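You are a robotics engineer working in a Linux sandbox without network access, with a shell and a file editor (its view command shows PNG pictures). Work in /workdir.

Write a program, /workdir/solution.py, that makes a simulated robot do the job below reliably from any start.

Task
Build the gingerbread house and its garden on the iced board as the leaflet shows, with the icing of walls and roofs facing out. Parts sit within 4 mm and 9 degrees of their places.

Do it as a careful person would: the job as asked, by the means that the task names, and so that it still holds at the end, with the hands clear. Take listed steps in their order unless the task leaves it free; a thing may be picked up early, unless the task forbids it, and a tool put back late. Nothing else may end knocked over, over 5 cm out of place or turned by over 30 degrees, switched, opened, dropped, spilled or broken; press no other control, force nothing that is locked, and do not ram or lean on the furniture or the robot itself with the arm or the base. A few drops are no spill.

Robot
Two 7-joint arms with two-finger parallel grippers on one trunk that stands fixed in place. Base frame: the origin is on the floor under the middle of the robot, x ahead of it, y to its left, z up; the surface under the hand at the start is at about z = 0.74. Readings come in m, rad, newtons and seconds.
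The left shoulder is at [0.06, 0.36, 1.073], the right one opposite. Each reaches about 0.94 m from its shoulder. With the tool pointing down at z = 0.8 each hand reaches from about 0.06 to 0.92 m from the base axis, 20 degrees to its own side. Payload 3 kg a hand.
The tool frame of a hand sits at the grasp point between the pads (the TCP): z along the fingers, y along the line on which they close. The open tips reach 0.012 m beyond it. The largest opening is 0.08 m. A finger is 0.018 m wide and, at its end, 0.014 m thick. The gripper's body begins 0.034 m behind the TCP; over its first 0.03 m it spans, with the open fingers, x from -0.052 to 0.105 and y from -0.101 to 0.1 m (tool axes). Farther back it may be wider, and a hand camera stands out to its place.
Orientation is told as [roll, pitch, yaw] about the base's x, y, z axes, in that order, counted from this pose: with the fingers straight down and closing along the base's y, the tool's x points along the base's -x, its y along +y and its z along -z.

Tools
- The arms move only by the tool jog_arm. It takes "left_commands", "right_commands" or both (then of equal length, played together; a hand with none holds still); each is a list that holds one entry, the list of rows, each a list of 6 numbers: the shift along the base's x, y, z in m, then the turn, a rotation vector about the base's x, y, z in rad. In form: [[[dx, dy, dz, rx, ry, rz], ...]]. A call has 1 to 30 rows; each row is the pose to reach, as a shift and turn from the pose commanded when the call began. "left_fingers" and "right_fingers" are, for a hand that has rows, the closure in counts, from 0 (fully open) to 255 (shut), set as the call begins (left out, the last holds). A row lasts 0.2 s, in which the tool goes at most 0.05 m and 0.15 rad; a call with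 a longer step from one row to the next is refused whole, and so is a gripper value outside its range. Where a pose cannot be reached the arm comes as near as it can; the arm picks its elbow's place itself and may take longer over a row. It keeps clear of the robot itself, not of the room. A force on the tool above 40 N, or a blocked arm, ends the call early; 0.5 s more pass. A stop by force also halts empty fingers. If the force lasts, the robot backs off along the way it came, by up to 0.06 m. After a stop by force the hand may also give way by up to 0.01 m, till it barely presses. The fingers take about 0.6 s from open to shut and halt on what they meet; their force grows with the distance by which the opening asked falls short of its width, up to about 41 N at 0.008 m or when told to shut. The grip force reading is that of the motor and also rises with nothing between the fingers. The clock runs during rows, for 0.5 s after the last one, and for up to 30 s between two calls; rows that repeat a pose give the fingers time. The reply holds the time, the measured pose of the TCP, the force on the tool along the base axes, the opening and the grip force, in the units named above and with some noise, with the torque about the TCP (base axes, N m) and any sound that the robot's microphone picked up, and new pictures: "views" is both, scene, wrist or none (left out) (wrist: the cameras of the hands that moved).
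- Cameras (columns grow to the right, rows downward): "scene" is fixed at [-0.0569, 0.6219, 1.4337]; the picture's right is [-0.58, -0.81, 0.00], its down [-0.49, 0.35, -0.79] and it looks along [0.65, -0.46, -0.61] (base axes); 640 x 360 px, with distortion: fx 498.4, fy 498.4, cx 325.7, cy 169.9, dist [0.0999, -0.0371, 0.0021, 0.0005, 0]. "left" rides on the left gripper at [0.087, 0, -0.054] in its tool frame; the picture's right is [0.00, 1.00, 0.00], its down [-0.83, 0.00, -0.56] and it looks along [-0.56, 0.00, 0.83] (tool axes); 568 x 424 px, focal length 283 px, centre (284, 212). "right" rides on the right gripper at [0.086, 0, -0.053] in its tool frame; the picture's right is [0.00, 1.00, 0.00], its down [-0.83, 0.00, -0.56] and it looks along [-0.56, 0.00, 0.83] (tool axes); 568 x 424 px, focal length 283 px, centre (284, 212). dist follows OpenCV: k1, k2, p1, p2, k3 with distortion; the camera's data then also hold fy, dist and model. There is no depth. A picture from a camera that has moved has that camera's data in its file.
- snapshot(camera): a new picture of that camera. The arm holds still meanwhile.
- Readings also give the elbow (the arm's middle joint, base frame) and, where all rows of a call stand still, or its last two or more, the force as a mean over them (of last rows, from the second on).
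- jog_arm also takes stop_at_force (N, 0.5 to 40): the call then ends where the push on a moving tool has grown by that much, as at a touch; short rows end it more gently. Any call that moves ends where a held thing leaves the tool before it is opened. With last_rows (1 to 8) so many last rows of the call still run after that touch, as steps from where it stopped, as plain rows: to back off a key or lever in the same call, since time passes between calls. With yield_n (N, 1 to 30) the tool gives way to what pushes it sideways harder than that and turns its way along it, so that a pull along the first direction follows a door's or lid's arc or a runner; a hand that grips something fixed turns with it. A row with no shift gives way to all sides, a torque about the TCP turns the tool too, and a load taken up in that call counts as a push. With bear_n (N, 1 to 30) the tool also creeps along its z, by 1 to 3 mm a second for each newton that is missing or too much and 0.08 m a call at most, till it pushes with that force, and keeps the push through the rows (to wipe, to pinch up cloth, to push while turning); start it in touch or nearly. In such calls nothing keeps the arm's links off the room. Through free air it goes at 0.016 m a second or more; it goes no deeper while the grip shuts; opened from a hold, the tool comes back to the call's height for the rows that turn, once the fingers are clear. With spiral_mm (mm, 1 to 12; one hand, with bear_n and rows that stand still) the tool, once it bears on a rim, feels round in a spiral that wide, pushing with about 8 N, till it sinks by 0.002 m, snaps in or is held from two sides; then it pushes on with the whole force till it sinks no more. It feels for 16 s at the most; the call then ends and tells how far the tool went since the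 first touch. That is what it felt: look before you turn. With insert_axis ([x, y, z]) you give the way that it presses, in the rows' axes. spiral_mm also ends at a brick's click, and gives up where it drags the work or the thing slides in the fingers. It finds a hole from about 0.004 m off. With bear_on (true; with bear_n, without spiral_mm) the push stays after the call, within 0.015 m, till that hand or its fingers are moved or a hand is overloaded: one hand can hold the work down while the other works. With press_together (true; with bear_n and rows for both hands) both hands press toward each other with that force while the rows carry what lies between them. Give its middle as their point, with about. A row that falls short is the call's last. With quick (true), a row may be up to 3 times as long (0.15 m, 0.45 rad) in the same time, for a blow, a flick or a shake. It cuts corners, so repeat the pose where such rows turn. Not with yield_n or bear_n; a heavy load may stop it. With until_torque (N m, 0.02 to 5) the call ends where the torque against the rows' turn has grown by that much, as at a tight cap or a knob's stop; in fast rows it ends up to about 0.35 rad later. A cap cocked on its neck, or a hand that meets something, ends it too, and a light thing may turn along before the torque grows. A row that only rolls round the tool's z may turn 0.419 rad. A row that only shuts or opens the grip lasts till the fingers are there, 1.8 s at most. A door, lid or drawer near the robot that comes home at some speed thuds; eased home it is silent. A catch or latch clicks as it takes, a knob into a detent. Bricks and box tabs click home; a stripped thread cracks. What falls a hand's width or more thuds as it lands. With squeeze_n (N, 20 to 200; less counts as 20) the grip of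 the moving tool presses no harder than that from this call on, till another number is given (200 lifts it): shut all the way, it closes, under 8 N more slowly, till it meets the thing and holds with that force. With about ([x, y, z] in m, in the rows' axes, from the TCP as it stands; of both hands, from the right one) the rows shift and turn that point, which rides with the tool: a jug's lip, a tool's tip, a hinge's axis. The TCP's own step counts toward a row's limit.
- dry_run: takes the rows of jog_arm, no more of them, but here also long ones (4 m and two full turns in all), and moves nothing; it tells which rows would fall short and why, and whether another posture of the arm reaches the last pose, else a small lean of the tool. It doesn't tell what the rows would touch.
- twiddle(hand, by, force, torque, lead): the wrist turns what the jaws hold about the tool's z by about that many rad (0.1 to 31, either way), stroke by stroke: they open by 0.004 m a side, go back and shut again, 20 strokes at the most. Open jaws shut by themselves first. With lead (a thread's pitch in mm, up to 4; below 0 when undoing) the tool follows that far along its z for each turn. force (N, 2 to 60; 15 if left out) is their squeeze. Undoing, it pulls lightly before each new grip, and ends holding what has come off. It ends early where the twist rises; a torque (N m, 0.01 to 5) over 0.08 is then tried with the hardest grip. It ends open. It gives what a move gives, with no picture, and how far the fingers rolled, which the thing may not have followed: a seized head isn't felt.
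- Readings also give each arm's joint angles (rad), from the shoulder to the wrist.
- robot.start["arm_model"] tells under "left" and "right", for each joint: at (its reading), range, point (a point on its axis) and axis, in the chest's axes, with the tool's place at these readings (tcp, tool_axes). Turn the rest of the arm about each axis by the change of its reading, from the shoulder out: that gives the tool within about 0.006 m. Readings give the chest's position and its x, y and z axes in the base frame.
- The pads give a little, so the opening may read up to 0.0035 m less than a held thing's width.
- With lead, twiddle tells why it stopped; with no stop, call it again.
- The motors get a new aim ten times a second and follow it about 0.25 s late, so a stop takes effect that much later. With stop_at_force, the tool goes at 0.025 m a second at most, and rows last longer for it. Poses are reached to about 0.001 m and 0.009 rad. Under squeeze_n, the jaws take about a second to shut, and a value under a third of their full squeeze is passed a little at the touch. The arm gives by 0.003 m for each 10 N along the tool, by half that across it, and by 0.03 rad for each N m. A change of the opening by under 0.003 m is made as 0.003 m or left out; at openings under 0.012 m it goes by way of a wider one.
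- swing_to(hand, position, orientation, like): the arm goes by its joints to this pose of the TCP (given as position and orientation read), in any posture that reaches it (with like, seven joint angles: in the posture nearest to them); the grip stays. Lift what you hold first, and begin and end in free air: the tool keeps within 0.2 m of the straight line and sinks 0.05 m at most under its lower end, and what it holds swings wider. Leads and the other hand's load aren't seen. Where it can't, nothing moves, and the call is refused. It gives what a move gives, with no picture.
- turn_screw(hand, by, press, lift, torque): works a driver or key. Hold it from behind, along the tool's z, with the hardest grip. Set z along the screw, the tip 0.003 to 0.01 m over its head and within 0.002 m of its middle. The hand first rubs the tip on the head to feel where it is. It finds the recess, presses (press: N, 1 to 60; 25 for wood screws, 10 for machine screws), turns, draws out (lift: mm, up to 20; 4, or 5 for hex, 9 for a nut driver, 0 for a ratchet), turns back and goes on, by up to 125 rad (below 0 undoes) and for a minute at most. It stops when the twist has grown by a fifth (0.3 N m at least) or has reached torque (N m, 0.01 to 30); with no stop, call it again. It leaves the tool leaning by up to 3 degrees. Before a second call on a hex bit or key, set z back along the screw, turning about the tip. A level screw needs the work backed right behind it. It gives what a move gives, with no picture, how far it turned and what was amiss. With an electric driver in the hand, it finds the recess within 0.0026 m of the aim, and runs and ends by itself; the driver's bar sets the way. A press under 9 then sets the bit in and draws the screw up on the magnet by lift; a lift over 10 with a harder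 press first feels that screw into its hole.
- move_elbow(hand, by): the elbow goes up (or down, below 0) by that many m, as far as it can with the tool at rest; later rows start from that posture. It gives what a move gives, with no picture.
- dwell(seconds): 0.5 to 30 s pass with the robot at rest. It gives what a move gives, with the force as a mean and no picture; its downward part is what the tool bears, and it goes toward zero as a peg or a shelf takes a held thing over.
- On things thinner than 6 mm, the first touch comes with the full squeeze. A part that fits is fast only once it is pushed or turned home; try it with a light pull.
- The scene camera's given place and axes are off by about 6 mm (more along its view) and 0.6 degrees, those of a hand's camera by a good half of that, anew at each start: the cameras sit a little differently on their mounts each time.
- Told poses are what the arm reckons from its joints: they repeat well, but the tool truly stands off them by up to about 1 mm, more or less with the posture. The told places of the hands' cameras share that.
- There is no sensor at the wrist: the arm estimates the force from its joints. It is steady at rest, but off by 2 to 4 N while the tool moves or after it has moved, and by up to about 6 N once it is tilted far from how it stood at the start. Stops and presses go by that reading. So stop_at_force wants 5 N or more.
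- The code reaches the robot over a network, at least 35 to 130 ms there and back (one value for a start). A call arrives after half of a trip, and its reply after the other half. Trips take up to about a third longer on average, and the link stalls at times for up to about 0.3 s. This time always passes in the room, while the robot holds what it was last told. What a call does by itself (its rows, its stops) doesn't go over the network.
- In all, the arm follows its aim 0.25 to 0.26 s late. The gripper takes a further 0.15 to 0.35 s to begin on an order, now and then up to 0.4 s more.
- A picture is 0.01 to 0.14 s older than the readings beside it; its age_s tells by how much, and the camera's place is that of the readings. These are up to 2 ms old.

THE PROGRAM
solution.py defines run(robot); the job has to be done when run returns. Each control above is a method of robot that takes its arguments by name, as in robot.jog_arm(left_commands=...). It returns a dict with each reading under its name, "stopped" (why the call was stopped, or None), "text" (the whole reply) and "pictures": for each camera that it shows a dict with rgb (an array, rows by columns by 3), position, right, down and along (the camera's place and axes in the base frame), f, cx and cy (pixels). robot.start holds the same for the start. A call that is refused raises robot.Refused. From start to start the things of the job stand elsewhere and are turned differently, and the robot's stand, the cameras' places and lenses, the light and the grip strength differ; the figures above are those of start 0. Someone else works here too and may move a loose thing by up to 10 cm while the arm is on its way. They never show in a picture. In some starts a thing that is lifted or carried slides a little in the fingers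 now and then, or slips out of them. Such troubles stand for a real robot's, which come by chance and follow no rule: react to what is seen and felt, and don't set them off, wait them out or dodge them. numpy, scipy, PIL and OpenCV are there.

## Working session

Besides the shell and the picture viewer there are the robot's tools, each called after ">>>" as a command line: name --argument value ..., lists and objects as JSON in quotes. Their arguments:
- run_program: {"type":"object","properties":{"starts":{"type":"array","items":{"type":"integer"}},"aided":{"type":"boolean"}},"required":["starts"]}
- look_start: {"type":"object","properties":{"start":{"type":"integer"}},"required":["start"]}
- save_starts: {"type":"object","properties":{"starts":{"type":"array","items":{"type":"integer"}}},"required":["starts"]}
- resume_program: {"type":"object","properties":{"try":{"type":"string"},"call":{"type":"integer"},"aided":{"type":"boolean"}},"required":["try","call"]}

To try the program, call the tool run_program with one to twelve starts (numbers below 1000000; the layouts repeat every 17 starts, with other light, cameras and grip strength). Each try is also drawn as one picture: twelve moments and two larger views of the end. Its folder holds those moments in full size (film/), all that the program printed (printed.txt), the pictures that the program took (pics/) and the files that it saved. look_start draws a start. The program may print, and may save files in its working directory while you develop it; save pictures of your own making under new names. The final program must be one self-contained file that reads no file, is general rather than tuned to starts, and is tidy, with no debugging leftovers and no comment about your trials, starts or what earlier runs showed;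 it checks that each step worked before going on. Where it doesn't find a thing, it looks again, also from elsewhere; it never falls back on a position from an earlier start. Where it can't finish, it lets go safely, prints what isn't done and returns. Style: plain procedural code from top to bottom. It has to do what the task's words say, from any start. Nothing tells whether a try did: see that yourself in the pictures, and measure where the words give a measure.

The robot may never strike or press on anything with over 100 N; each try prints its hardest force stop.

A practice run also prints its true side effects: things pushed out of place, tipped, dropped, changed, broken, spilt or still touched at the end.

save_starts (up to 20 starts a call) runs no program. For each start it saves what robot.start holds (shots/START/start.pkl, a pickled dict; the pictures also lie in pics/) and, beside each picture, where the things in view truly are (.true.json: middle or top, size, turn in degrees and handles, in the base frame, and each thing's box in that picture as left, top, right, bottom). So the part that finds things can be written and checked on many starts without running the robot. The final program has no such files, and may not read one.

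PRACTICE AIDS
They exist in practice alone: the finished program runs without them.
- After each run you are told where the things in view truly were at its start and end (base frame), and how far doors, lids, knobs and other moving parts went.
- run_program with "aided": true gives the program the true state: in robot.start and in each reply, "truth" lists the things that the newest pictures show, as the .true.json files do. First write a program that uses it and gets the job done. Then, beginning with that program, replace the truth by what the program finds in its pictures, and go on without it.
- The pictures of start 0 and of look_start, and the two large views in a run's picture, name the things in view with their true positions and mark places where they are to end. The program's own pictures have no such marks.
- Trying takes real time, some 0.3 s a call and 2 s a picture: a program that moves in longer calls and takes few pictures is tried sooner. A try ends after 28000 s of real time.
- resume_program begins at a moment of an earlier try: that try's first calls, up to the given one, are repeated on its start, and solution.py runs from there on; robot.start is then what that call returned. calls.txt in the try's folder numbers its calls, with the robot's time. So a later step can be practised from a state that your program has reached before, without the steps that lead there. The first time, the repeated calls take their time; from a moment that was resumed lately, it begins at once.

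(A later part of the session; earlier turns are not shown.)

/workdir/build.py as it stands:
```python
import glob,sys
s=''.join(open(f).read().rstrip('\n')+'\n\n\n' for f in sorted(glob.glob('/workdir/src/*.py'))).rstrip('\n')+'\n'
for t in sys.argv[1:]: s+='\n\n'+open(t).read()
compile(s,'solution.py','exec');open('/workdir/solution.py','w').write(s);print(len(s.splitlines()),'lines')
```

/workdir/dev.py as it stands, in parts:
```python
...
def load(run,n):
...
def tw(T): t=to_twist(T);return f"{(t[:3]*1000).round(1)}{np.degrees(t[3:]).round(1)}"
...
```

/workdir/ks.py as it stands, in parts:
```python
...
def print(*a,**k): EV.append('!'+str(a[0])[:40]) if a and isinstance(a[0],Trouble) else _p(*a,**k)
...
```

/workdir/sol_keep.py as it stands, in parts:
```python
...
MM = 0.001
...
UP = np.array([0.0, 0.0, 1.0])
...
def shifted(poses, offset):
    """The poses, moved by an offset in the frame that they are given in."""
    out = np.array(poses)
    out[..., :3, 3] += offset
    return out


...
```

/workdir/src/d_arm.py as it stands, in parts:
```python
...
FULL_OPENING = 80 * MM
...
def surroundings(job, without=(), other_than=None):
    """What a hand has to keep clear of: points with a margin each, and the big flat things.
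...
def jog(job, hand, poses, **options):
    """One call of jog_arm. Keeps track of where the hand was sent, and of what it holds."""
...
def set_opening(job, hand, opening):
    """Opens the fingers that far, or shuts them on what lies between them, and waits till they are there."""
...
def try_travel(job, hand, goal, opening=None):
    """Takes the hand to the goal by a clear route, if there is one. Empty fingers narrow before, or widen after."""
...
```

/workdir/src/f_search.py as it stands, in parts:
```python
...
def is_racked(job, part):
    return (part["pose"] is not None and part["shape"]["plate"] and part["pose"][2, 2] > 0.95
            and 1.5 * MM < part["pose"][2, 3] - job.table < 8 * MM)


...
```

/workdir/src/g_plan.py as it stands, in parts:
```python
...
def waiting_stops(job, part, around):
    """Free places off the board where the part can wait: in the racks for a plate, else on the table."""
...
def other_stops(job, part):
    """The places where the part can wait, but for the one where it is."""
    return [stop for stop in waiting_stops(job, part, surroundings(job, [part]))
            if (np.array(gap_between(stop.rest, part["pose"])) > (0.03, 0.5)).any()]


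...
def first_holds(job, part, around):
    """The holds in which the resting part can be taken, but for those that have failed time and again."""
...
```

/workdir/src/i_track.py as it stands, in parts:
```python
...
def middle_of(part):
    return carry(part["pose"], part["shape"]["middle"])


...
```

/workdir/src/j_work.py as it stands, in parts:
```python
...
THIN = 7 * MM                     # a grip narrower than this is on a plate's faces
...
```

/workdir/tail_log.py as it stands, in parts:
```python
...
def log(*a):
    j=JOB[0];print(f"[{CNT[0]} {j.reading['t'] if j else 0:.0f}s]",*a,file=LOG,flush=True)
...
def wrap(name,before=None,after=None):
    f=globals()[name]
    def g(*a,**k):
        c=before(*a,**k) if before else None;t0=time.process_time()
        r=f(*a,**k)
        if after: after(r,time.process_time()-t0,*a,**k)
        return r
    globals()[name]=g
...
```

```bash
cd /workdir && cut -c1-210 runs/036_start139/log.txt | grep -v END
```

```text
[0 546s] STEP rear gable
[0 546s] PLAN window gable 1s None
[0 546s]   try without ['fence'] True
[0 546s] PLAN fence 3s l w6 p[-28   0  33] z[ 0.08 -0.5  -0.86] c2.4 g8.0 s0.6 > l w6 p[-28   0  33] z[ 0.    0.5  -0.87] c2.8 g3.1 s0.0 GOAL
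[5 565s]   watch 4s False
[6 570s]   grip s0.62 c1.0 n8 stay/5 [0.3 0.2 0.1][-0.  0.  0.]  TRUE[0.2 0.2 0.8] yaw-90.0 tilt0
[10 577s]   opening 0.0056 w6.0 22.3 F [-0.3, 0.5, 0.2]
[20 603s]   watch 1s ('[464.9 399.8 896. ][130.4 -34.9  91.3]', False)
[22 605s]   held s0.81 n98 stay/2 ch [ 0.2 -0.   0.1][ 0.  0. -0.] goal [ 0.3  0.4 27.4][ 0.   0.1 -0.1]  TRUE[-1.2 -0.   1.5] yaw90.0 tilt0
[25 608s]   held s0.82 n82 stay/2 ch [-0.1 -0.2  0. ][-0.  0.  0.] goal [ 0.5 -0.3 11.1][ 0.   0.2 -0.1]  TRUE[-0.4  0.7  0.8] yaw90.0 tilt0
[28 612s]   held s0.71 n54 stay/5 ch [ 0.1 -0.2  0. ][0.  0.1 0. ] goal [-0.  -0.4  0.2][ 0.   0.3 -0.1]  TRUE[-0.9  0.8  1.7] yaw90.0 tilt0
[32 618s]   PLACED fence s0.80 n77 stay/2 [-0.5 -0.1  0. ][-0.   0.  -0.1] TRUE[-0.4  1.5  0.9] yaw90.0 tilt0
[32 618s] STEP rear gable
[32 618s] PLAN window gable 1s r w34 p[-2 12 86] z[-0.   -0.71 -0.71] c2.4 g7.1 s0.0 > MEET l w6 p[53  0 51] z[-0.07 -0.52 -0.85] c2.3 g3.1 s0.0[ 0.58 -0.31  0.89]
[40 638s]   grip s0.71 c1.0 n243 stay/2 [ 0.   0.1 -0.3][ 0.   0.2 -0. ]  TRUE[0.3 0.4 1.6] yaw-90.0 tilt90
[44 645s]   opening 0.0331 w34.3 13.3 F [4.9, -0.8, 1.2]
[45 645s]   STOP right stopped in row 3 (right hand): the force on the tool changed by as muc F [-0.8, -1.6, 0.3] at [0.774, -0.2414, 0.7673]
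[47 650s] TROUBLE the window gable is stuck: stopped in row 3 (right hand): the force on the tool changed by as much as was asked; the commanded pose now lies on the row's line, as far along as the tool got s0.
[80 717s]   REVIEW window gable [ 1.5 -2.2 -1.4][-0.3 -0.2 -0.3] s0.87
[80 717s]   NEAR [ 0.81 -0.24  0.76] 4s missing [] 0
[80 717s] STEP rear gable
[80 717s] PLAN window gable 2s r w34 p[-2 12 86] z[-0.   -0.71 -0.71] c3.4 g8.0 s0.0 > MEET l w6 p[53  0 51] z[-0.28 -0.69 -0.67] c2.3 g3.1 s0.0[ 0.59 -0.2   0.96]
[85 736s]   grip s0.74 c1.0 n295 stay/2 [ 0.1  0.2 -0.1][0.  0.1 0.1]  TRUE[-0.2  0.7  1.5] yaw-90.0 tilt90
[89 743s]   opening 0.033 w34.3 10.4 F [-2.0, -1.3, 0.7]
[100 768s]   held s0.55 n446 stay/21 ch [-0.1  0.6  0.9][-0.   0.2 -0.2] goal [-191.5 -419.5  216.3][25.1 88.6 51.9]  TRUE[4.1 1.3 0.5] yaw109.0 tilt88
[100 768s]   grip s0.55 c1.0 n446 stay/21 [-0.1  0.6  0.9][-0.   0.2 -0.2]  TRUE[4.1 1.3 0.5] yaw109.0 tilt88
[104 776s]   opening 0.0048 w6.0 21.2 F [-2.8, -0.3, 0.0]
[108 783s] STEP rear gable
[108 783s] PLAN window gable 0s l w6 p[52  0 51] z[-0.87  0.   -0.5 ] c0.0 > l w6 p[52  0 51] z[-0.   -0.87 -0.5 ] c0.9 g2.7 s0.0 GOAL
[115 802s]   watch 1s ('[601.3 -57.1 970.8][ 80.1 104.3  60.2]', False)
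[117 804s]   held s0.85 n564 stay/2 ch [-0.   0.1 -0.2][0.2 0.  0.1] goal [ 0.  -0.4 84.5][ 0.3 -0.3 -0.1]  TRUE[-0.3  0.4  1.1] yaw90.0 tilt1
[121 808s]   held s0.84 n524 stay/2 ch [ 0.2  0.1 -0.3][0.1 0.  0.1] goal [ 0.2 -0.2 68.2][ 0.4 -0.3  0. ]  TRUE[-0.5  0.2  0.5] yaw90.0 tilt1
[126 819s]   held s0.77 n369 stay/2 ch [-0.3  0.2 -0.2][ 0.1 -0.1 -0.1] goal [-0.1 -0.5  0.3][ 0.1 -0.1  0. ]  TRUE[-0.3  0.2  1.3] yaw90.0 tilt0
[130 824s]   PLACED window gable s0.83 n394 stay/2 [-0.4 -0.5  0.1][-0.  -0.1  0. ] TRUE[-0.   0.1  1.4] yaw90.0 tilt0
```

```bash
cd /workdir
cat > tail_drop.py <<'E'
RNG=[None];DROPPED=set()
def _drop(r,t,job,part,hold):
    if RNG[0] is None: RNG[0]=np.random.default_rng(int(abs(job.board['pose'][0,3])*1e8)%100000)
    rng=RNG[0];hand=hold.hand
    if part['kind'] in DROPPED or rng.random()>=DROPS.get(part['kind'],0): return
    DROPPED.add(part['kind'])
    way=(job.board['pose'][:3,3]-middle_of(part))*(1,1,0)*rng.random()**2*0.9+rng.uniform(0,0.05)*UP
    for up in (0,0.03,0.06,0.1):
        if try_travel(job,hand,shifted(job.aim[hand],way+up*UP)): break
    old=0 if hold.width<THIN else job.reading[hand+'_opening']-2*MM
    log('INJECT',part['kind'],way+up*UP)
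    job.held[hand]=None;set_opening(job,hand,min(hold.width+14*MM,FULL_OPENING));jog(job,hand,np.array([job.aim[hand]]*5));set_opening(job,hand,old);job.held[hand]=part
    log('  fell',[(t['name'],t['centre'],t['yaw'],t['tilt']) for t in job.reading.get('truth') or [] if part['kind'] in t['name']])
wrap('take',None,_drop)
E
cat > c2.py <<'E'
CAP=2400;ONLY=4;DROPS={'side wall':0.6,'window gable':1,'door gable':1}
E
python build.py c2.py tail_log.py tail_drop.py
```

```text
2996 lines
```

>>> run_program --starts '[152,155,158,163]' --aided true

```text
start 152: the program ran to its end; ended at 871 s after 417 calls; force stops 0; side effects: none; picture: runs/037_start152/film.png
truly, at the start (base frame, m): gingerbread side wall middle [0.68, 0.345, 0.781], turned -90.0 degrees; gingerbread side wall middle [0.68, -0.145, 0.781], turned -90.0 degrees; gingerbread door gable middle [0.755, 0.345, 0.796], turned -90.0 degrees; gingerbread window gable middle [0.755, -0.145, 0.796], turned -90.0 degrees; gingerbread roof middle [0.508, 0.464, 0.75], turned 158.0 degrees; gingerbread roof middle [0.488, -0.137, 0.75], turned 101.0 degrees; gingerbread ridge middle [0.61, 0.345, 0.763], turned -90.0 degrees; gingerbread chimney middle [0.83, 0.33, 0.76], turned -74.0 degrees; gingerbread door middle [0.54, -0.31, 0.769], turned -90.0 degrees; tall fir foot middle [0.68, 0.485, 0.788], turned -90.0 degrees; tall fir tip middle [0.755, 0.485, 0.79], turned -90.0 degrees; short fir foot middle [0.68, -0.285, 0.776], turned -90.0 degrees; short fir tip middle [0.755, -0.285, 0.777], turned -90.0 degrees; gingerbread fence middle [0.61, -0.12, 0.764], turned -90.0 degrees; gingerbread fence middle [0.61, -0.23, 0.764], turned -90.0 degrees; gumdrop middle [0.434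, 0.256, 0.752], turned 23.0 degrees
truly, at the end (base frame, m): gingerbread side wall middle [0.66, 0.133, 0.791], turned 180.0 degrees; gingerbread side wall middle [0.66, 0.066, 0.791], turned 0.0 degrees; gingerbread door gable middle [0.616, 0.1, 0.814], turned -90.0 degrees; gingerbread window gable middle [0.702, 0.099, 0.812], turned 90.0 degrees; gingerbread roof middle [0.508, 0.464, 0.75], turned 158.0 degrees; gingerbread roof middle [0.488, -0.137, 0.75], turned 101.0 degrees; gingerbread ridge middle [0.61, 0.345, 0.763], turned -90.0 degrees; gingerbread chimney middle [0.83, 0.33, 0.76], turned -74.0 degrees; tall fir foot middle [0.68, 0.485, 0.788], turned -90.0 degrees; tall fir tip middle [0.755, 0.485, 0.79], turned -90.0 degrees; short fir foot middle [0.68, -0.285, 0.776], turned -90.0 degrees; short fir tip middle [0.755, -0.285, 0.777], turned -90.0 degrees; gingerbread fence middle [0.61, -0.12, 0.764], turned -90.0 degrees; gingerbread fence middle [0.61, -0.23, 0.764], turned -90.0 degrees; gumdrop middle [0.434, 0.256, 0.752], turned 23.0 degrees; gumdrop middle [0.684, -0.395, 0.752], turned 66.0 degrees
the side wall slipped out of the right hand
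the window gable slipped out of the right hand
the window gable has swung in the right hand
the door gable slipped out of the left hand
417 calls 874s real 183s cpu 425MB

start 155: the program ran to its end; ended at 743 s after 381 calls; force stops 0; side effects: none; picture: runs/037_start155/film.png
truly, at the start (base frame, m): gingerbread side wall middle [0.68, 0.345, 0.781], turned -90.0 degrees; gingerbread side wall middle [0.68, -0.145, 0.781], turned -90.0 degrees; gingerbread door gable middle [0.755, 0.345, 0.796], turned -90.0 degrees; gingerbread window gable middle [0.755, -0.145, 0.796], turned -90.0 degrees; gingerbread roof middle [0.514, 0.424, 0.75], turned -45.0 degrees; gingerbread roof middle [0.49, -0.202, 0.75], turned -125.0 degrees; gingerbread ridge middle [0.61, 0.345, 0.763], turned -90.0 degrees; gingerbread chimney middle [0.901, 0.401, 0.76], turned -15.0 degrees; gingerbread door middle [0.54, -0.31, 0.769], turned -90.0 degrees; tall fir foot middle [0.68, 0.485, 0.788], turned -90.0 degrees; tall fir tip middle [0.755, 0.485, 0.79], turned -90.0 degrees; short fir foot middle [0.68, -0.285, 0.776], turned -90.0 degrees; short fir tip middle [0.755, -0.285, 0.777], turned -90.0 degrees; gingerbread fence middle [0.61, -0.12, 0.764], turned -90.0 degrees; gingerbread fence middle [0.61, -0.23, 0.764], turned -90.0 degrees; gumdrop middle [0.532, 0.554, 0.752], turned -95.0 degrees
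truly, at the end (base frame, m): gingerbread side wall middle [0.66, 0.132, 0.791], turned 180.0 degrees; gingerbread side wall middle [0.66, 0.067, 0.791], turned 0.0 degrees; gingerbread door gable middle [0.617, 0.1, 0.814], turned -90.0 degrees; gingerbread window gable middle [0.703, 0.101, 0.814], turned 90.0 degrees; gingerbread roof middle [0.514, 0.424, 0.75], turned -45.0 degrees; gingerbread roof middle [0.49, -0.202, 0.75], turned -125.0 degrees; gingerbread ridge middle [0.61, 0.345, 0.763], turned -90.0 degrees; gingerbread chimney middle [0.901, 0.401, 0.76], turned -15.0 degrees; gingerbread door middle [0.54, -0.31, 0.769], turned -90.0 degrees; tall fir foot middle [0.68, 0.485, 0.788], turned -90.0 degrees; tall fir tip middle [0.755, 0.485, 0.79], turned -90.0 degrees; short fir foot middle [0.68, -0.285, 0.776], turned -90.0 degrees; short fir tip middle [0.755, -0.285, 0.777], turned -90.0 degrees; gingerbread fence middle [0.61, -0.12, 0.764], turned -90.0 degrees; gingerbread fence middle [0.61, -0.23, 0.764], turned -90.0 degrees; gumdrop middle [0.532, 0.554, 0.752], turned -95.0 degrees
the side wall slipped out of the left hand
the window gable slipped out of the right hand
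the door gable slipped out of the left hand
381 calls 727s real 157s cpu 410MB

start 158: the program ran to its end; ended at 1198 s after 490 calls; force stops 0; side effects: none; picture: runs/037_start158/film.png
truly, at the start (base frame, m): gingerbread side wall middle [0.68, 0.245, 0.781], turned -90.0 degrees; gingerbread side wall middle [0.68, -0.245, 0.781], turned -90.0 degrees; gingerbread door gable middle [0.755, 0.245, 0.796], turned -90.0 degrees; gingerbread window gable middle [0.755, -0.245, 0.796], turned -90.0 degrees; gingerbread roof middle [0.492, 0.261, 0.75], turned -33.0 degrees; gingerbread roof middle [0.481, -0.249, 0.75], turned 166.0 degrees; gingerbread ridge middle [0.61, 0.245, 0.763], turned -90.0 degrees; gingerbread chimney middle [0.835, 0.345, 0.76], turned 43.0 degrees; gingerbread door middle [0.54, -0.41, 0.769], turned -90.0 degrees; tall fir foot middle [0.68, 0.385, 0.788], turned -90.0 degrees; tall fir tip middle [0.755, 0.385, 0.79], turned -90.0 degrees; short fir foot middle [0.68, -0.385, 0.776], turned -90.0 degrees; short fir tip middle [0.755, -0.385, 0.777], turned -90.0 degrees; gingerbread fence middle [0.61, -0.22, 0.764], turned -90.0 degrees; gingerbread fence middle [0.61, -0.33, 0.764], turned -90.0 degrees; gumdrop middle [0.439, 0.41, 0.752], turned -3.0 degrees
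truly, at the end (base frame, m): gingerbread side wall middle [0.715, 0.231, 0.755], turned -90.0 degrees; gingerbread side wall middle [0.68, -0.245, 0.781], turned -90.0 degrees; gingerbread door gable middle [0.773, 0.245, 0.793], turned -90.0 degrees; gingerbread window gable middle [0.755, -0.245, 0.796], turned -90.0 degrees; gingerbread roof middle [0.48, 0.264, 0.75], turned -111.0 degrees; gingerbread roof middle [0.481, -0.249, 0.75], turned 166.0 degrees; gingerbread ridge middle [0.61, 0.245, 0.763], turned -90.0 degrees; gingerbread chimney middle [0.563, 0.435, 0.76], turned -33.0 degrees; gingerbread door middle [0.54, -0.41, 0.769], turned -90.0 degrees; tall fir foot middle [0.68, 0.385, 0.788], turned -90.0 degrees; tall fir tip middle [0.755, 0.385, 0.79], turned -90.0 degrees; short fir foot middle [0.68, -0.385, 0.776], turned -90.0 degrees; short fir tip middle [0.755, -0.385, 0.777], turned -90.0 degrees; gingerbread fence middle [0.61, -0.22, 0.764], turned -90.0 degrees; gingerbread fence middle [0.61, -0.33, 0.764], turned -90.0 degrees; gumdrop middle [0.439, 0.41, 0.752], turned -3.0 degrees
the side wall slipped out of the left hand
490 calls 2441s real 1714s cpu 399MB

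start 163: the program ran to its end; ended at 2264 s after 1259 calls; force stops 0; side effects: none; picture: runs/037_start163/film.png
truly, at the start (base frame, m): gingerbread side wall middle [0.63, 0.245, 0.781], turned -90.0 degrees; gingerbread side wall middle [0.63, -0.245, 0.781], turned -90.0 degrees; gingerbread door gable middle [0.705, 0.245, 0.796], turned -90.0 degrees; gingerbread window gable middle [0.705, -0.245, 0.796], turned -90.0 degrees; gingerbread roof middle [0.401, 0.235, 0.75], turned -6.0 degrees; gingerbread roof middle [0.445, -0.286, 0.75], turned -1.0 degrees; gingerbread ridge middle [0.56, 0.245, 0.763], turned -90.0 degrees; gingerbread chimney middle [0.493, 0.386, 0.76], turned 21.0 degrees; gingerbread door middle [0.49, -0.41, 0.769], turned -90.0 degrees; tall fir foot middle [0.63, 0.385, 0.788], turned -90.0 degrees; tall fir tip middle [0.705, 0.385, 0.79], turned -90.0 degrees; short fir foot middle [0.63, -0.385, 0.776], turned -90.0 degrees; short fir tip middle [0.705, -0.385, 0.777], turned -90.0 degrees; gingerbread fence middle [0.56, -0.22, 0.764], turned -90.0 degrees; gingerbread fence middle [0.56, -0.33, 0.764], turned -90.0 degrees; gumdrop middle [0.416, 0.35, 0.752], turned -137.0 degrees
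truly, at the end (base frame, m): gingerbread side wall middle [0.67, -0.334, 0.754], turned -164.0 degrees; gingerbread side wall middle [0.609, 0.033, 0.791], turned -180.0 degrees; gingerbread door gable middle [0.705, 0.245, 0.796], turned -90.0 degrees; gingerbread roof middle [0.445, -0.286, 0.75], turned -1.0 degrees; gingerbread door middle [0.49, -0.41, 0.769], turned -90.0 degrees; short fir foot middle [0.629, -0.4, 0.776], turned -91.0 degrees; short fir tip middle [0.716, -0.389, 0.775], turned -90.0 degrees; gingerbread fence middle [0.554, -0.153, 0.764], turned 64.0 degrees; gingerbread fence middle [0.554, -0.33, 0.763], turned -90.0 degrees; gumdrop middle [0.417, -0.41, 0.752], turned -50.0 degrees; gumdrop middle [0.449, -0.475, 0.752], turned -132.0 degrees; iced slate board middle [0.57, 0.0, 0.751], turned -90.0 degrees; leaflet middle [0.89, 0.111, 0.873], turned -95.0 degrees
the side wall slipped out of the left hand
the side wall does not go in
the side wall does not go in
the window gable slipped out of the right hand
the window gable does not go in
the right hand finds no way
the side wall has not stayed where it was let go
the window gable has not stayed where it was let go
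the fence slipped out of the right hand
the side wall slipped out of the right hand
the right hand did not get hold of the side wall: stopped in row 6 (right hand): the force on the tool changed by as much as was asked; the commanded pose now lies on the row's line, as far along as the tool got
1259 calls 2559s real 649s cpu 572MB
```

```bash
cd /workdir && grep -v END runs/037_start158/log.txt | cut -c1-190 | grep -E "STEP|PLAN|try without|ROUGH|PUSH|TURN|TROUBLE|INJECT|fell|NEAR|SETDOWN|REVIEW|CAP" | head -70
```

```text
[68 109s] STEP left wall
[68 109s] PLAN side wall 5s l w6 p[-10   0  73] z[-0.   -0.26 -0.97] c0.8 g5.4 s0.0 > l w6 p[-10   0  73] z[-0.26  0.   -0.97] c0.8 g8.0 s0.0 GOAL
[82 163s] INJECT side wall [-0.   -0.01  0.02]
[86 168s]   fell [('gingerbread side wall', [0.715, 0.231, 0.755], -90.0, 90), ('gingerbread side wall', [0.68, -0.245, 0.781], -90.0, 0)]
[88 173s] TROUBLE the side wall slipped out of the left hand s0.93 n152
[122 244s]   NEAR [0.66 0.03 0.78] 2s missing [] 0
[122 244s] STEP left wall
[122 244s] PLAN side wall 0s None
[122 244s]   try without ['door gable'] True
[122 244s] PLAN door gable 3s None
[122 244s]   try without ['door gable', 'ridge'] True
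[122 244s] PLAN door gable 2s None
[122 244s] PLAN ridge 3s None
[122 244s]   try without ['door gable', 'ridge', 'tall fir foot'] True
[122 244s] PLAN door gable 2s None
[122 244s] PLAN ridge 2s None
[122 244s] PLAN tall fir foot 2s None
[122 244s]   try without ['door gable', 'ridge', 'tall fir foot', 'tall fir tip'] True
[122 244s] PLAN door gable 2s None
[122 244s] PLAN tall fir foot 2s None
[122 244s] PLAN tall fir tip 2s None
[122 244s] PLAN ridge 2s None
[122 244s]   try without ['door gable', 'ridge', 'tall fir foot', 'tall fir tip', 'chimney'] True
[122 244s] PLAN door gable 2s None
[122 244s] PLAN tall fir foot 2s None
[122 244s] PLAN tall fir tip 1s None
[122 244s] PLAN ridge 2s None
[122 244s] PLAN chimney 1s l w27 p[ 0  0 38] z[-0.  0. -1.] c1.2 g4.8 s0.6 > l w27 p[ 0  0 38] z[ 0. -0. -1.] c1.8 g8.0 s0.2 GOAL
[152 321s] STEP left wall
[152 321s] PLAN side wall 0s None
[152 321s]   try without ['door gable'] True
[152 321s] PLAN door gable 2s None
[152 321s]   try without ['door gable', 'ridge'] True
[152 321s] PLAN door gable 2s None
[152 321s] PLAN ridge 2s None
[152 321s]   try without ['door gable', 'ridge', 'tall fir foot'] True
[152 321s] PLAN door gable 2s None
[152 321s] PLAN ridge 2s None
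[152 321s] PLAN tall fir foot 2s None
[152 321s]   try without ['door gable', 'ridge', 'tall fir foot', 'tall fir tip'] True
[152 321s] PLAN door gable 2s None
[152 321s] PLAN tall fir foot 2s None
[152 321s] PLAN tall fir tip 2s None
[152 321s] PLAN ridge 2s None
[152 321s]   try without ['door gable', 'ridge', 'tall fir foot', 'tall fir tip', 'chimney'] True
[152 321s] PLAN door gable 2s None
[152 321s] PLAN tall fir foot 2s None
[152 321s] PLAN tall fir tip 1s None
[152 321s] PLAN ridge 2s None
[152 321s] PLAN chimney 1s l w23 p[-1  0 34] z[-0.25 -0.04 -0.97] c0.1 g8.0 s0.0 > l w23 p[-1  0 34] z[-0.22 -0.13 -0.97] c0.2 g8.0 s0.1 GOAL
[176 384s] STEP left wall
[176 384s] PLAN side wall 0s None
[176 384s]   try without ['door gable'] True
[176 384s] PLAN door gable 2s None
[176 384s]   try without ['door gable', 'ridge'] True
[176 384s] PLAN door gable 2s None
[176 384s] PLAN ridge 2s None
[176 384s]   try without ['door gable', 'ridge', 'tall fir foot'] True
[176 384s] PLAN door gable 2s None
[176 384s] PLAN ridge 2s None
[176 384s] PLAN tall fir foot 2s None
[176 384s]   try without ['door gable', 'ridge', 'tall fir foot', 'tall fir tip'] True
[176 384s] PLAN door gable 2s None
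[176 384s] PLAN tall fir foot 2s None
[176 384s] PLAN tall fir tip 2s None
[176 384s] PLAN ridge 3s None
[176 384s]   try without ['door gable', 'ridge', 'tall fir foot', 'tall fir tip', 'roof'] True
[176 384s] PLAN door gable 2s None
[176 384s] PLAN tall fir foot 2s None
[176 384s] PLAN tall fir tip 2s None
```

```bash
cd /workdir && cat src/h_corner.py; cat dev.py; cat v2.py; cat lg.sh
```

```text
# ---------------------------------------------------------------------------------------------------
# Getting at a part that lies in a corner, or leans on something
# ---------------------------------------------------------------------------------------------------

def leaning_tools(job, count, lean):
    """Random rotations of the tool, with the fingers down but for a lean of about that much."""
    tools = np.tile(np.eye(4), (count, 1, 1))
    leans = Rotation.from_rotvec(job.random.normal(0, lean, (count, 3)) * (1, 1, 0))
    headings = Rotation.from_euler("z", job.random.uniform(0, 2 * np.pi, (count, 1)))
    tools[:, :3, :3] = (leans * headings).as_matrix() @ FINGERS_DOWN
    return tools


def rough_grip(job, part, points, tool):
    """The grip of the tool once it is centred on the part's points and clear of the floor, if that would hold."""
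    for count in range(3):
        local = carry(inverse(tool), points)
        inset = pad_inset(local)
        if np.sum(inset > 2 * MM) < 4:
            return None
        low, high = local[inset > 0, 1].min(), local[inset > 0, 1].max()
        tool = tool @ shift(y=(low + high) / 2)
        tips = carry(tool, box_corners(hand_boxes(high - low + SPARE)[[0, 3]]))
        lack = (floor_height(job, tips) + 1.5 * MM - tips[:, 2]).max()
        if lack <= 0 or count == 2:
            break
        tool = shifted(tool, (lack + 0.1 * MM) * UP)
    width, grip = high - low, inverse(part["pose"]) @ tool
    slope = max(reach[inset > -2 * MM].max() - reach[inset > 2 * MM].max() for reach in (local[:, 1], -local[:, 1]))
    one, other = [local[(inset > 0) & (np.abs(local[:, 1] - end) < 0.7 * MM), ::2] for end in (low, high)]
    slant = np.linalg.norm(one[:, None] - other, axis=2).min() / max(width, MM)
    if 5 * MM < width < 74 * MM and slope < 2.3 * MM and slant < 0.45 and only_pads_touch(part["shape"], grip, width):
        lever = np.linalg.norm(carry(inverse(grip), part["shape"]["middle"])[::2])
        shallow = max(one[:, 1].min(), other[:, 1].min(), 4 * MM) - 4 * MM
        return SimpleNamespace(grip=grip, width=width, cost=3 * slant + 400 * slope + 25 * lever + 250 * shallow)
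    return None


def rough_plan(job, part):
    """A plan that gets the part up somehow, to lay it down in the open, or None."""
    points = carry(part["pose"], np.vstack([part["shape"]["edges"][::2, :3], part["shape"]["skin"]]))
    around, holds = surroundings(job, [part]), []
    stops = [make_stop(part["pose"], 10 * MM, spare, cost) for spare, cost in ((SPARE, 0), (6 * MM, 1))]
    for _ in range(5):
        tools = leaning_tools(job, 6000, 0.35)
        tools[:, :3, 3] = job.random.choice(points, len(tools))
        tools[:, :3, 3] -= tools[:, :3, 2] * job.random.uniform(0, 7 * MM, (len(tools), 1))
        grips = [grip for grip in (rough_grip(job, part, points, tool) for tool in tools) if grip]
        holds += all_holds(job, grips, stops, around)
        if len(holds) > 20:
            break
    if not holds:
        return None
    return SimpleNamespace(first=SimpleNamespace(rough=True, **vars(min(holds, key=lambda hold: hold.cost))), last=None)


def laying_poses(job, hand):
    """Poses of the tool in which its load is just over a free spot of the table, the best for it to lie in first."""
    shape, around = job.held[hand]["shape"], surroundings(job, other_than=hand)
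    boxes, tools = hand_boxes(job.width[hand] + SPARE), leaning_tools(job, 4000, 0.5)
    tools = shifted(tools, table_spots(job, len(tools)) - (tools @ job.in_hand[hand] @ shift(*shape["middle"]))[:, :3, 3])
    load, lowest = lowest_corner(shape, tools @ job.in_hand[hand]), placed_points(tools, box_corners(boxes))[..., 2].min(1)
    fall = np.maximum(load - lowest + 2 * MM, 0)
    tools[:, 2, 3] += job.table + fall - load
    poses = tools @ job.in_hand[hand]
    tilt = np.arccos(np.clip(np.max([poses[:, 2, :3] @ rest[2, :3] for rest in shape["rests"]], 0), -1, 1))
    joints, strain = solve_joints(job.arms[hand], tools)
    cost = 2 * tilt + 150 * fall + strain + np.linalg.norm(tools[:, :2, 3] - job.aim[hand][:2, 3], axis=1)
    balls = link_balls(job.arms[hand], joints)
    free = [(cost[k] + 3 * crowding(around, poses[k], shape), k) for k in np.argsort(cost)[:400] if np.isfinite(cost[k])
            and all(boxes_clearance(without_floor(around), tools[k] @ shift(z=-back), boxes) > 8 * MM
                    for back in (0, STAND_OFF))
            and links_clearance(around, balls[k]) > 10 * MM]
    return [tools[k] for _, k in sorted(free)[:12]]


def pushing_ways(job, part, around):
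    """The free ways by which the part can slide. Those after which it is easiest to take come first."""
    shape, ways = part["shape"], []
    skin = carry(part["pose"], shape["skin"][::2])
    loose = KDTree(np.vstack([carry(thing["pose"], thing["shape"]["skin"])
                              for thing in [job.leaflet] + resting_parts(job) if thing is not part]))
    for way in [length * turn(z=angle * DEG)[:3, 0] for length in (0.035, 0.06) for angle in range(0, 360, 30)]:
        moved = dict(part, pose=shifted(part["pose"], way))
        ahead, out = middle_of(moved)[:2] - job.board["pose"][:2, 3]
        gaps = [loose.query(skin + share * way)[0].min() for share in np.linspace(0, 1.1, 12)]
        blocked = np.diff([intrusion(job, shape, each["pose"], [part]) for each in (part, moved)])[0] > 0.01
        if ahead > -0.15 and abs(out) < 0.5 and min(gaps) > min(gaps[0] - MM, 3 * MM) and not blocked:
            ways.append((len(all_holds(job, grips_of(shape), source_stops(job, moved), around)) + gaps[-1], way))
    return [way for _, way in sorted(ways, key=lambda pair: -pair[0])]


def fingers_behind(job, part, way, opening):
    """Poses of the tool with one finger's tip low down behind the part."""
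    tools, middle, forth = leaning_tools(job, 3000, 0.27), middle_of(part), unit(way)
    skin, floor = carry(part["pose"], part["shape"]["skin"]), floor_height(job, middle)
    tip, other = [placed_points(tools, box_corners(box[None])) for box in hand_boxes(opening)[[0, 3]]]
    both = np.concatenate([tip, other], 1)
    front = tip if opening else both
    places = middle - front.mean(1)
    places += np.outer((skin @ forth).min() - 5 * MM - places @ forth - (front @ forth).max(1), forth)
    places[:, 2] = floor + 2.5 * MM - both[..., 2].min(1)
    return shifted(tools, places)[tip[..., 2].min(1) - both[..., 2].min(1) < min(0.15 * np.ptp(skin[:, 2]), 5 * MM)]


def pushing_plan(job, part):
    """How a finger can slide a part out of a corner in which it cannot be taken, or None."""
    around, whole = [near(surroundings(job, without), middle_of(part), 0.4) for without in ([part], [])]
    back = shift(z=-STAND_OFF)
    hand = min(HANDS, key=lambda each: np.linalg.norm(job.arms[each]["points"][0] - middle_of(part)))
    for way, opening in product(pushing_ways(job, part, around), (0, FULL_OPENING)):
        starts, stroke = fingers_behind(job, part, way, opening), way + 5 * MM * unit(way)
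        joints, cost = solve_joints(job.arms[hand], starts)
        for moved in (starts @ back, shifted(starts, stroke), shifted(starts, stroke) @ back):
            cost += solve_joints(job.arms[hand], moved, joints)[1]
        balls = link_balls(job.arms[hand], joints)
        for k in np.argsort(cost)[:np.isfinite(cost).sum()]:
            tests = [(whole, starts[k] @ shift(z=-share * STAND_OFF)) for share in (0, 0.5, 1)]
            tests += [(around, shifted(starts[k], share * stroke) @ last)
                      for share in (0.5, 1) for last in (np.eye(4), back)]
            if (all(boxes_clearance(zone, tool, hand_boxes(opening), 5 * MM) > 0.5 * MM for zone, tool in tests)
                    and links_clearance(around, balls[k]) > 10 * MM):
                return SimpleNamespace(hand=hand, opening=opening, start=starts[k], stroke=stroke)
    return None
import glob,pickle,time,json
for f in sorted(glob.glob('/workdir/src/*.py')): exec(compile(open(f).read(),f,'exec'))
np.set_printoptions(suppress=True,linewidth=170,precision=3)
def mk(pic,bal=np.ones(3),M=np.eye(4)): return with_known(make_view(pic,bal),[])
def ld(f): return pickle.load(open(f,'rb'))
def truthpose(t):
    n=t['name'].replace('gingerbread ','');c=np.array(t['centre']);y=t['yaw']*DEG
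    if n=='roof': return n,shift(c[0],c[1],0.743)@turn(z=y+90*DEG)@turn(x=-90*DEG)@shift(z=-0.031)
    if n=='gumdrop': return 'red gumdrop',shift(c[0],c[1],0.74)
    return n,shift(c[0],c[1],t['foot_top_z'][0])@turn(z=y)
def overlay(v,items,k=3,crop=None,creases=False,pad=25):
    im=cv2.resize(np.clip(v['image'],0,255).astype(np.uint8),None,fx=k,fy=k,interpolation=cv2.INTER_CUBIC);al=[]
    for sh,T in items:
        e=visible_edges(sh,T,v,creases);px=project(v,carry(T,e['rows'][:,:3]));al.append(px)
        for p,o in zip(px,e['outline']): cv2.circle(im,tuple(np.round((p+0.5)*k-0.5).astype(int)),0 if k<3 else 1,(0,255,255) if o else (255,255,0),-1)
    if crop and sum(map(len,al)):
        al=np.vstack(al);a=np.maximum(al.min(0)-pad,0).astype(int)*k;b=(al.max(0)+pad).astype(int)*k;im=im[a[1]:b[1],a[0]:b[0]]
    return im[::-1,::-1]
def sheet(ims,name,W=1700):
    rows=[];cur=[];w=0
    for im in ims:
        if cur and w+im.shape[1]>W: rows.append(cur);cur=[];w=0
        cur.append(im);w+=im.shape[1]
    rows.append(cur);out=np.zeros((sum(max(i.shape[0] for i in r) for r in rows),max(sum(i.shape[1] for i in r) for r in rows),3),np.uint8);y=0
    for r in rows:
        x=0
        for im in r: out[y:y+im.shape[0],x:x+im.shape[1]]=im;x+=im.shape[1]
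        y+=max(i.shape[0] for i in r)
    cv2.imwrite(f'/workdir/pics/{name}.png',out[...,::-1])
ML=from_twist(np.array([2.1,-1.8,3.9,-1.4,1.2,-0.6])/1000);MR=from_twist(np.array([1.1,-4.9,6.4,-3.7,2.4,1.3])/1000)
def v9(n,h):
    d=ld(f'runs/009_start59/{n}.pkl');return mk(d['pic'],[1/1.06,1,1/.965] if h=='l' else [1,1,1],ML if h=='l' else MR),d
def tool(r,h): return frame(Rotation.from_euler('xyz',r[h+'_orientation']).as_matrix()@np.diag([-1.,1,-1]),r[h+'_position'])
def truths(s):
    out=[]
    for f in glob.glob(f'/workdir/shots/{s%17}/pics/*.true.json'):
        for t in json.load(open(f))['things']:
            if not any(t['name']==o['name'] and t['centre']==o['centre'] for o in out): out.append(t)
    return out
def survey(s):
    d=ld(sorted(glob.glob(f'/workdir/runs/*_start{s}/survey.pkl'))[-1])
    full=lambda v: dict(v,**{k:x for k,x in make_view(v['picture'],d['balance'][v['hand']]).items() if k in('image','maps')})
    job=SimpleNamespace(robot=None,reading=d['reading'],table=d['board'][2,3]-BOARD_HEIGHT,board=dict(shape=BOARD,pose=d['board']),parts=[],held=dict.fromkeys(HANDS),in_hand={},random=np.random.default_rng(1),arms=d['arms'],mount=d['mount'],balance=d['balance'],lens=d['lens'])
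    job.bias={h:np.zeros(3) for h in HANDS};job.offset=dict(job.bias);job.fixtures=[job.board];job.aim={h:tool_pose(job,h) for h in HANDS}
    return job,[full(v) for v in d['close']],[full(v) for v in d['views']]
def img(v,k=1): return cv2.resize(np.clip(v['image'],0,255).astype(np.uint8)[::-1,::-1],None,fx=k,fy=k,interpolation=cv2.INTER_AREA)
def scene(s):
    job,c,v=survey(s);F=ld(f'found{s}.pkl');job.fixtures.append(dict(shape=LEAFLET,pose=F[-1][1],margin=3*MM))
    job.parts=[dict(kind=k,shape=SHAPES[k],pose=settled(job,SHAPES[k],T)) for k,T in F[:-1]];job.fixtures+=racks_under(job,job.parts)
    job.setbacks={h:[] for h in HANDS};job.stands=[];job.width={}
    return job
def desc(h,base=None):
    T=(h.stop.pose if base is None else base)@h.grip
    return f"{h.hand[0]} w{h.width*1000:.0f} p{(h.grip[:3,3]*1000).round().astype(int)} z{T[:3,2].round(2)} c{h.cost:.1f}"+(f" g{h.gap*1000:.1f} s{h.stop.cost:.1f}" if hasattr(h,'gap') else '')
def upto(s,n):
    job=scene(s)
    for i,st in enumerate(STEPS):
        goal=job.board['pose']@st['pose']
        part=min([p for p in job.parts if p['kind']==st['kind'] and 'done' not in p],key=lambda p:np.linalg.norm((p['pose']-goal)[:3,3]-(0,np.sign(st['pose'][1,3]),0)))
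        if part['shape']['plate']: job.stands.append(shift(*part['pose'][:2,3],job.table+RACK_FLOOR)@turn(z=np.arctan2(part['pose'][1,0],part['pose'][0,0])))
        if i==n: return job,part,st,goal
        part['pose']=goal;part['done']=1
def load(run,n):
    f=sorted(glob.glob(f'/workdir/runs/{run}/d{n:04d}_*.pkl' if isinstance(n,int) else f'/workdir/runs/{run}/d{n}*.pkl'))[0];d=ld(f)
    job=SimpleNamespace(robot=None,random=np.random.default_rng(1),watching=None,overview=[],doubts=[],**{k:d[k] for k in('reading','table','in_hand','width','mount','balance','lens','arms','aim','setbacks')})
    for h in HANDS: job.arms[h].setdefault('ranges',np.array(ld('/workdir/shots/0/start.pkl')['arm_model'][h]['range']))
    for k in('offset','bias','sag'): setattr(job,k,d.get(k,{h:np.zeros(3) for h in HANDS}))
    job.parts=[dict(kind=k,shape=SHAPES[k],pose=T) for k,T in d['parts']];job.held={h:job.parts[i[0]] if i else None for h,i in d['held'].items()}
    job.board=dict(shape=BOARD,pose=d['board']);job.leaflet=dict(shape=LEAFLET,pose=d['leaflet'],margin=3*MM);job.fixtures=[job.leaflet,job.board]
    for T,b in d['racks']: job.fixtures.append(dict(shape=rack_shape(b[0,0]/MM,b[1,0]/MM),pose=T))
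    vs=[]
    for v in d['views']:
        p=dict(v['picture'],rgb=cv2.imdecode(v['picture']['rgb'],1)[...,::-1]);m=make_view(p,job.balance[v['hand']]);vs.append(dict(v,picture=p,image=m['image'],maps=m['maps']))
    return job,vs,d
def tw(T): t=to_twist(T);return f"{(t[:3]*1000).round(1)}{np.degrees(t[3:]).round(1)}"
def rel(a,b): return f"{((a[:3,3]-b[:3,3])*1000).round(1)}{np.degrees(rotation_vector(a@inverse(b))).round(1)}"
def fixstops(st):
    for s in st:
        if not hasattr(s,'drag'): s.drag=(0,0,0)
        if not hasattr(s,'rest'): s.rest=s.pose
    return st
# v2.py run name[,name..] kind [half-size px] : crops around one part, overlay
from dev import *
import sys
run=sys.argv[1];ims=[];H=int(sys.argv[4]) if len(sys.argv)>4 else 70;k=280/H/1
for n in sys.argv[2].split(','):
    job,vs,d=load(run,n);ps=[p for p in job.parts if p['kind']==sys.argv[3].replace('_',' ') and p['pose'] is not None]
    for v in vs[-5:]:
        p=min(ps,key=lambda p:np.linalg.norm(middle_of(p)-v['camera'][:3,3]))
        if d.get('fit') is not None and 'trouble' not in n: p['pose']=d['fit']
        c=project(v,middle_of(p)[None])[0];s=k/2
        M=np.array([[-s,0,140+s*c[0]],[0,-s,140+s*c[1]]]);im=cv2.warpAffine(np.clip(v['image'],0,255).astype(np.uint8),M,(280,280),flags=cv2.INTER_CUBIC)
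        e=visible_edges(p['shape'],p['pose'],in_scene(job,v,[p]),False)
        if len(e['rows']):
            for q in project(v,carry(p['pose'],e['rows'][:,:3])): cv2.circle(im,tuple(np.round(M@np.r_[q,1]).astype(int)),0,(0,255,255),-1)
        cv2.putText(im,n[:6]+v['hand'][0],(3,14),0,.5,(0,0,255));ims.append(im)
sheet(ims,'a',1700)
#!/bin/bash
# lg.sh run from to
awk -v a=${2:-0} -v b=${3:-99999} '{n=substr($1,2)+0; if(n>=a&&n<=b)print}' runs/$1/log.txt | sed -E 's/\[ +/[/g; s/ +\]/]/g; s/  +/ /g; s/stopped in row ([0-9]+) \([a-z]+ hand\): the force on the tool/r\1/; s/-0\. /0 /g; s/ yaw(-?[0-9]+)\.0/ y\1/' | cut -c1-${4:-170}
```

```bash
cd /workdir && export OMP_NUM_THREADS=1 OPENBLAS_NUM_THREADS=1 && ls runs/037_start158/*.pkl | head -20 | xargs -n1 basename | tr '\n' ' '; python v2.py 037_start158 0122_near side_wall 160; cat > t77.py <<'E'
from dev import *
job,vs,d=load('037_start158','0122_plan')
for p in job.parts:
    if p['pose'] is not None and np.linalg.norm(middle_of(p)[:2]-(0.715,0.23))<0.25: print(p['kind'],middle_of(p),p['pose'][:3,2],is_racked(job,p))
for f in job.fixtures[2:]: print(tw(f['pose']),f['shape']['box'][:,0])
g=[p for p in job.parts if p['kind']=='door gable'][0]
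around=surroundings(job,[g])
print(len(first_holds(job,g,around)),len(other_stops(job,g)),len(waiting_stops(job,g,around)))
E
python t77.py; grep -n "def racks_under" -A28 src/*.py; grep -n "def is_racked" -A8 src/*.py
```

```text
d0068_calib.pkl d0068_plan.pkl d0068_table.pkl d0075_grip.pkl d0088_trouble.pkl d0122_near.pkl d0122_plan.pkl d0130_grip.pkl d0142_held.pkl d0145_held.pkl d0148_held.pkl d0152_placed.pkl d0152_plan.pkl d0158_grip.pkl d0166_held.pkl d0169_held.pkl d0172_held.pkl d0176_placed.pkl d0176_plan.pkl d0187_grip.pkl side wall [0.716 0.231 0.756] [ 1.     0.003 -0.   ] False
door gable [0.755 0.244 0.795] [0. 0. 1.] True
roof [0.493 0.261 0.749] [ 0.838 -0.546  0.   ] False
ridge [0.611 0.245 0.762] [0. 0. 1.] True
chimney [0.835 0.346 0.759] [ 0. -0.  1.] False
tall fir foot [0.681 0.385 0.787] [ 0. -0.  1.] True
tall fir tip [0.756 0.384 0.789] [ 0. -0.  1.] True
[ 755.2 -245.5  739.4][ -0.   -0.  -90.2] [-0.07   0.171]
[755.5 244.4 739.4][  0.    0.  -89.7] [-0.175  0.07 ]
[610.6 244.7 739.4][ -0.  -0. -90.] [-0.066  0.066]
[680.5 244.6 739.4][ -0.  -0. -90.] [-0.175  0.064]
[ 680.3 -245.6  739.4][ -0.  -0. -90.] [-0.064  0.171]
[ 611.9 -220.2  739.4][  0.    0.  -89.5] [-0.043  0.153]
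[ 539.9 -410.5  739.4][ 0.   0.  89.6] [-0.018  0.018]
365 0 0
src/f_search.py:282:def racks_under(job, parts):
src/f_search.py-283-    """The racks: one runs under each row of upright plates that stand a little above the table."""
src/f_search.py-284-    racked = [part for part in parts if is_racked(job, part)]
src/f_search.py-285-    racks = []
src/f_search.py-286-    for part in sorted(racked, key=lambda each: -each["shape"]["box"][1, 0]):
src/f_search.py-287-        pose = shift(*part["pose"][:2, 3], job.table) @ turn(z=heading_of(part["pose"]))
src/f_search.py-288-        row = [other for other in racked if (np.abs(carry(inverse(pose), other["pose"][:3, 3])[:2]) < (0.17, 0.01)).all()]
src/f_search.py-289-        if among(part, row):
src/f_search.py-290-            ends = np.concatenate([carry(inverse(pose) @ other["pose"], other["shape"]["corners"])[:, 0] for other in row])
src/f_search.py-291-            racks.append(dict(shape=rack_shape(ends.min() / MM - 6, ends.max() / MM + 6), pose=pose))
src/f_search.py-292-            racked = [other for other in racked if not among(other, row)]
src/f_search.py-293-    return racks
src/f_search.py:277:def is_racked(job, part):
src/f_search.py-278-    return (part["pose"] is not None and part["shape"]["plate"] and part["pose"][2, 2] > 0.95
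src/f_search.py-279-            and 1.5 * MM < part["pose"][2, 3] - job.table < 8 * MM)
src/f_search.py-280-
src/f_search.py-281-
src/f_search.py-282-def racks_under(job, parts):
src/f_search.py-283-    """The racks: one runs under each row of upright plates that stand a little above the table."""
src/f_search.py-284-    racked = [part for part in parts if is_racked(job, part)]
src/f_search.py-285-    racks = []
```

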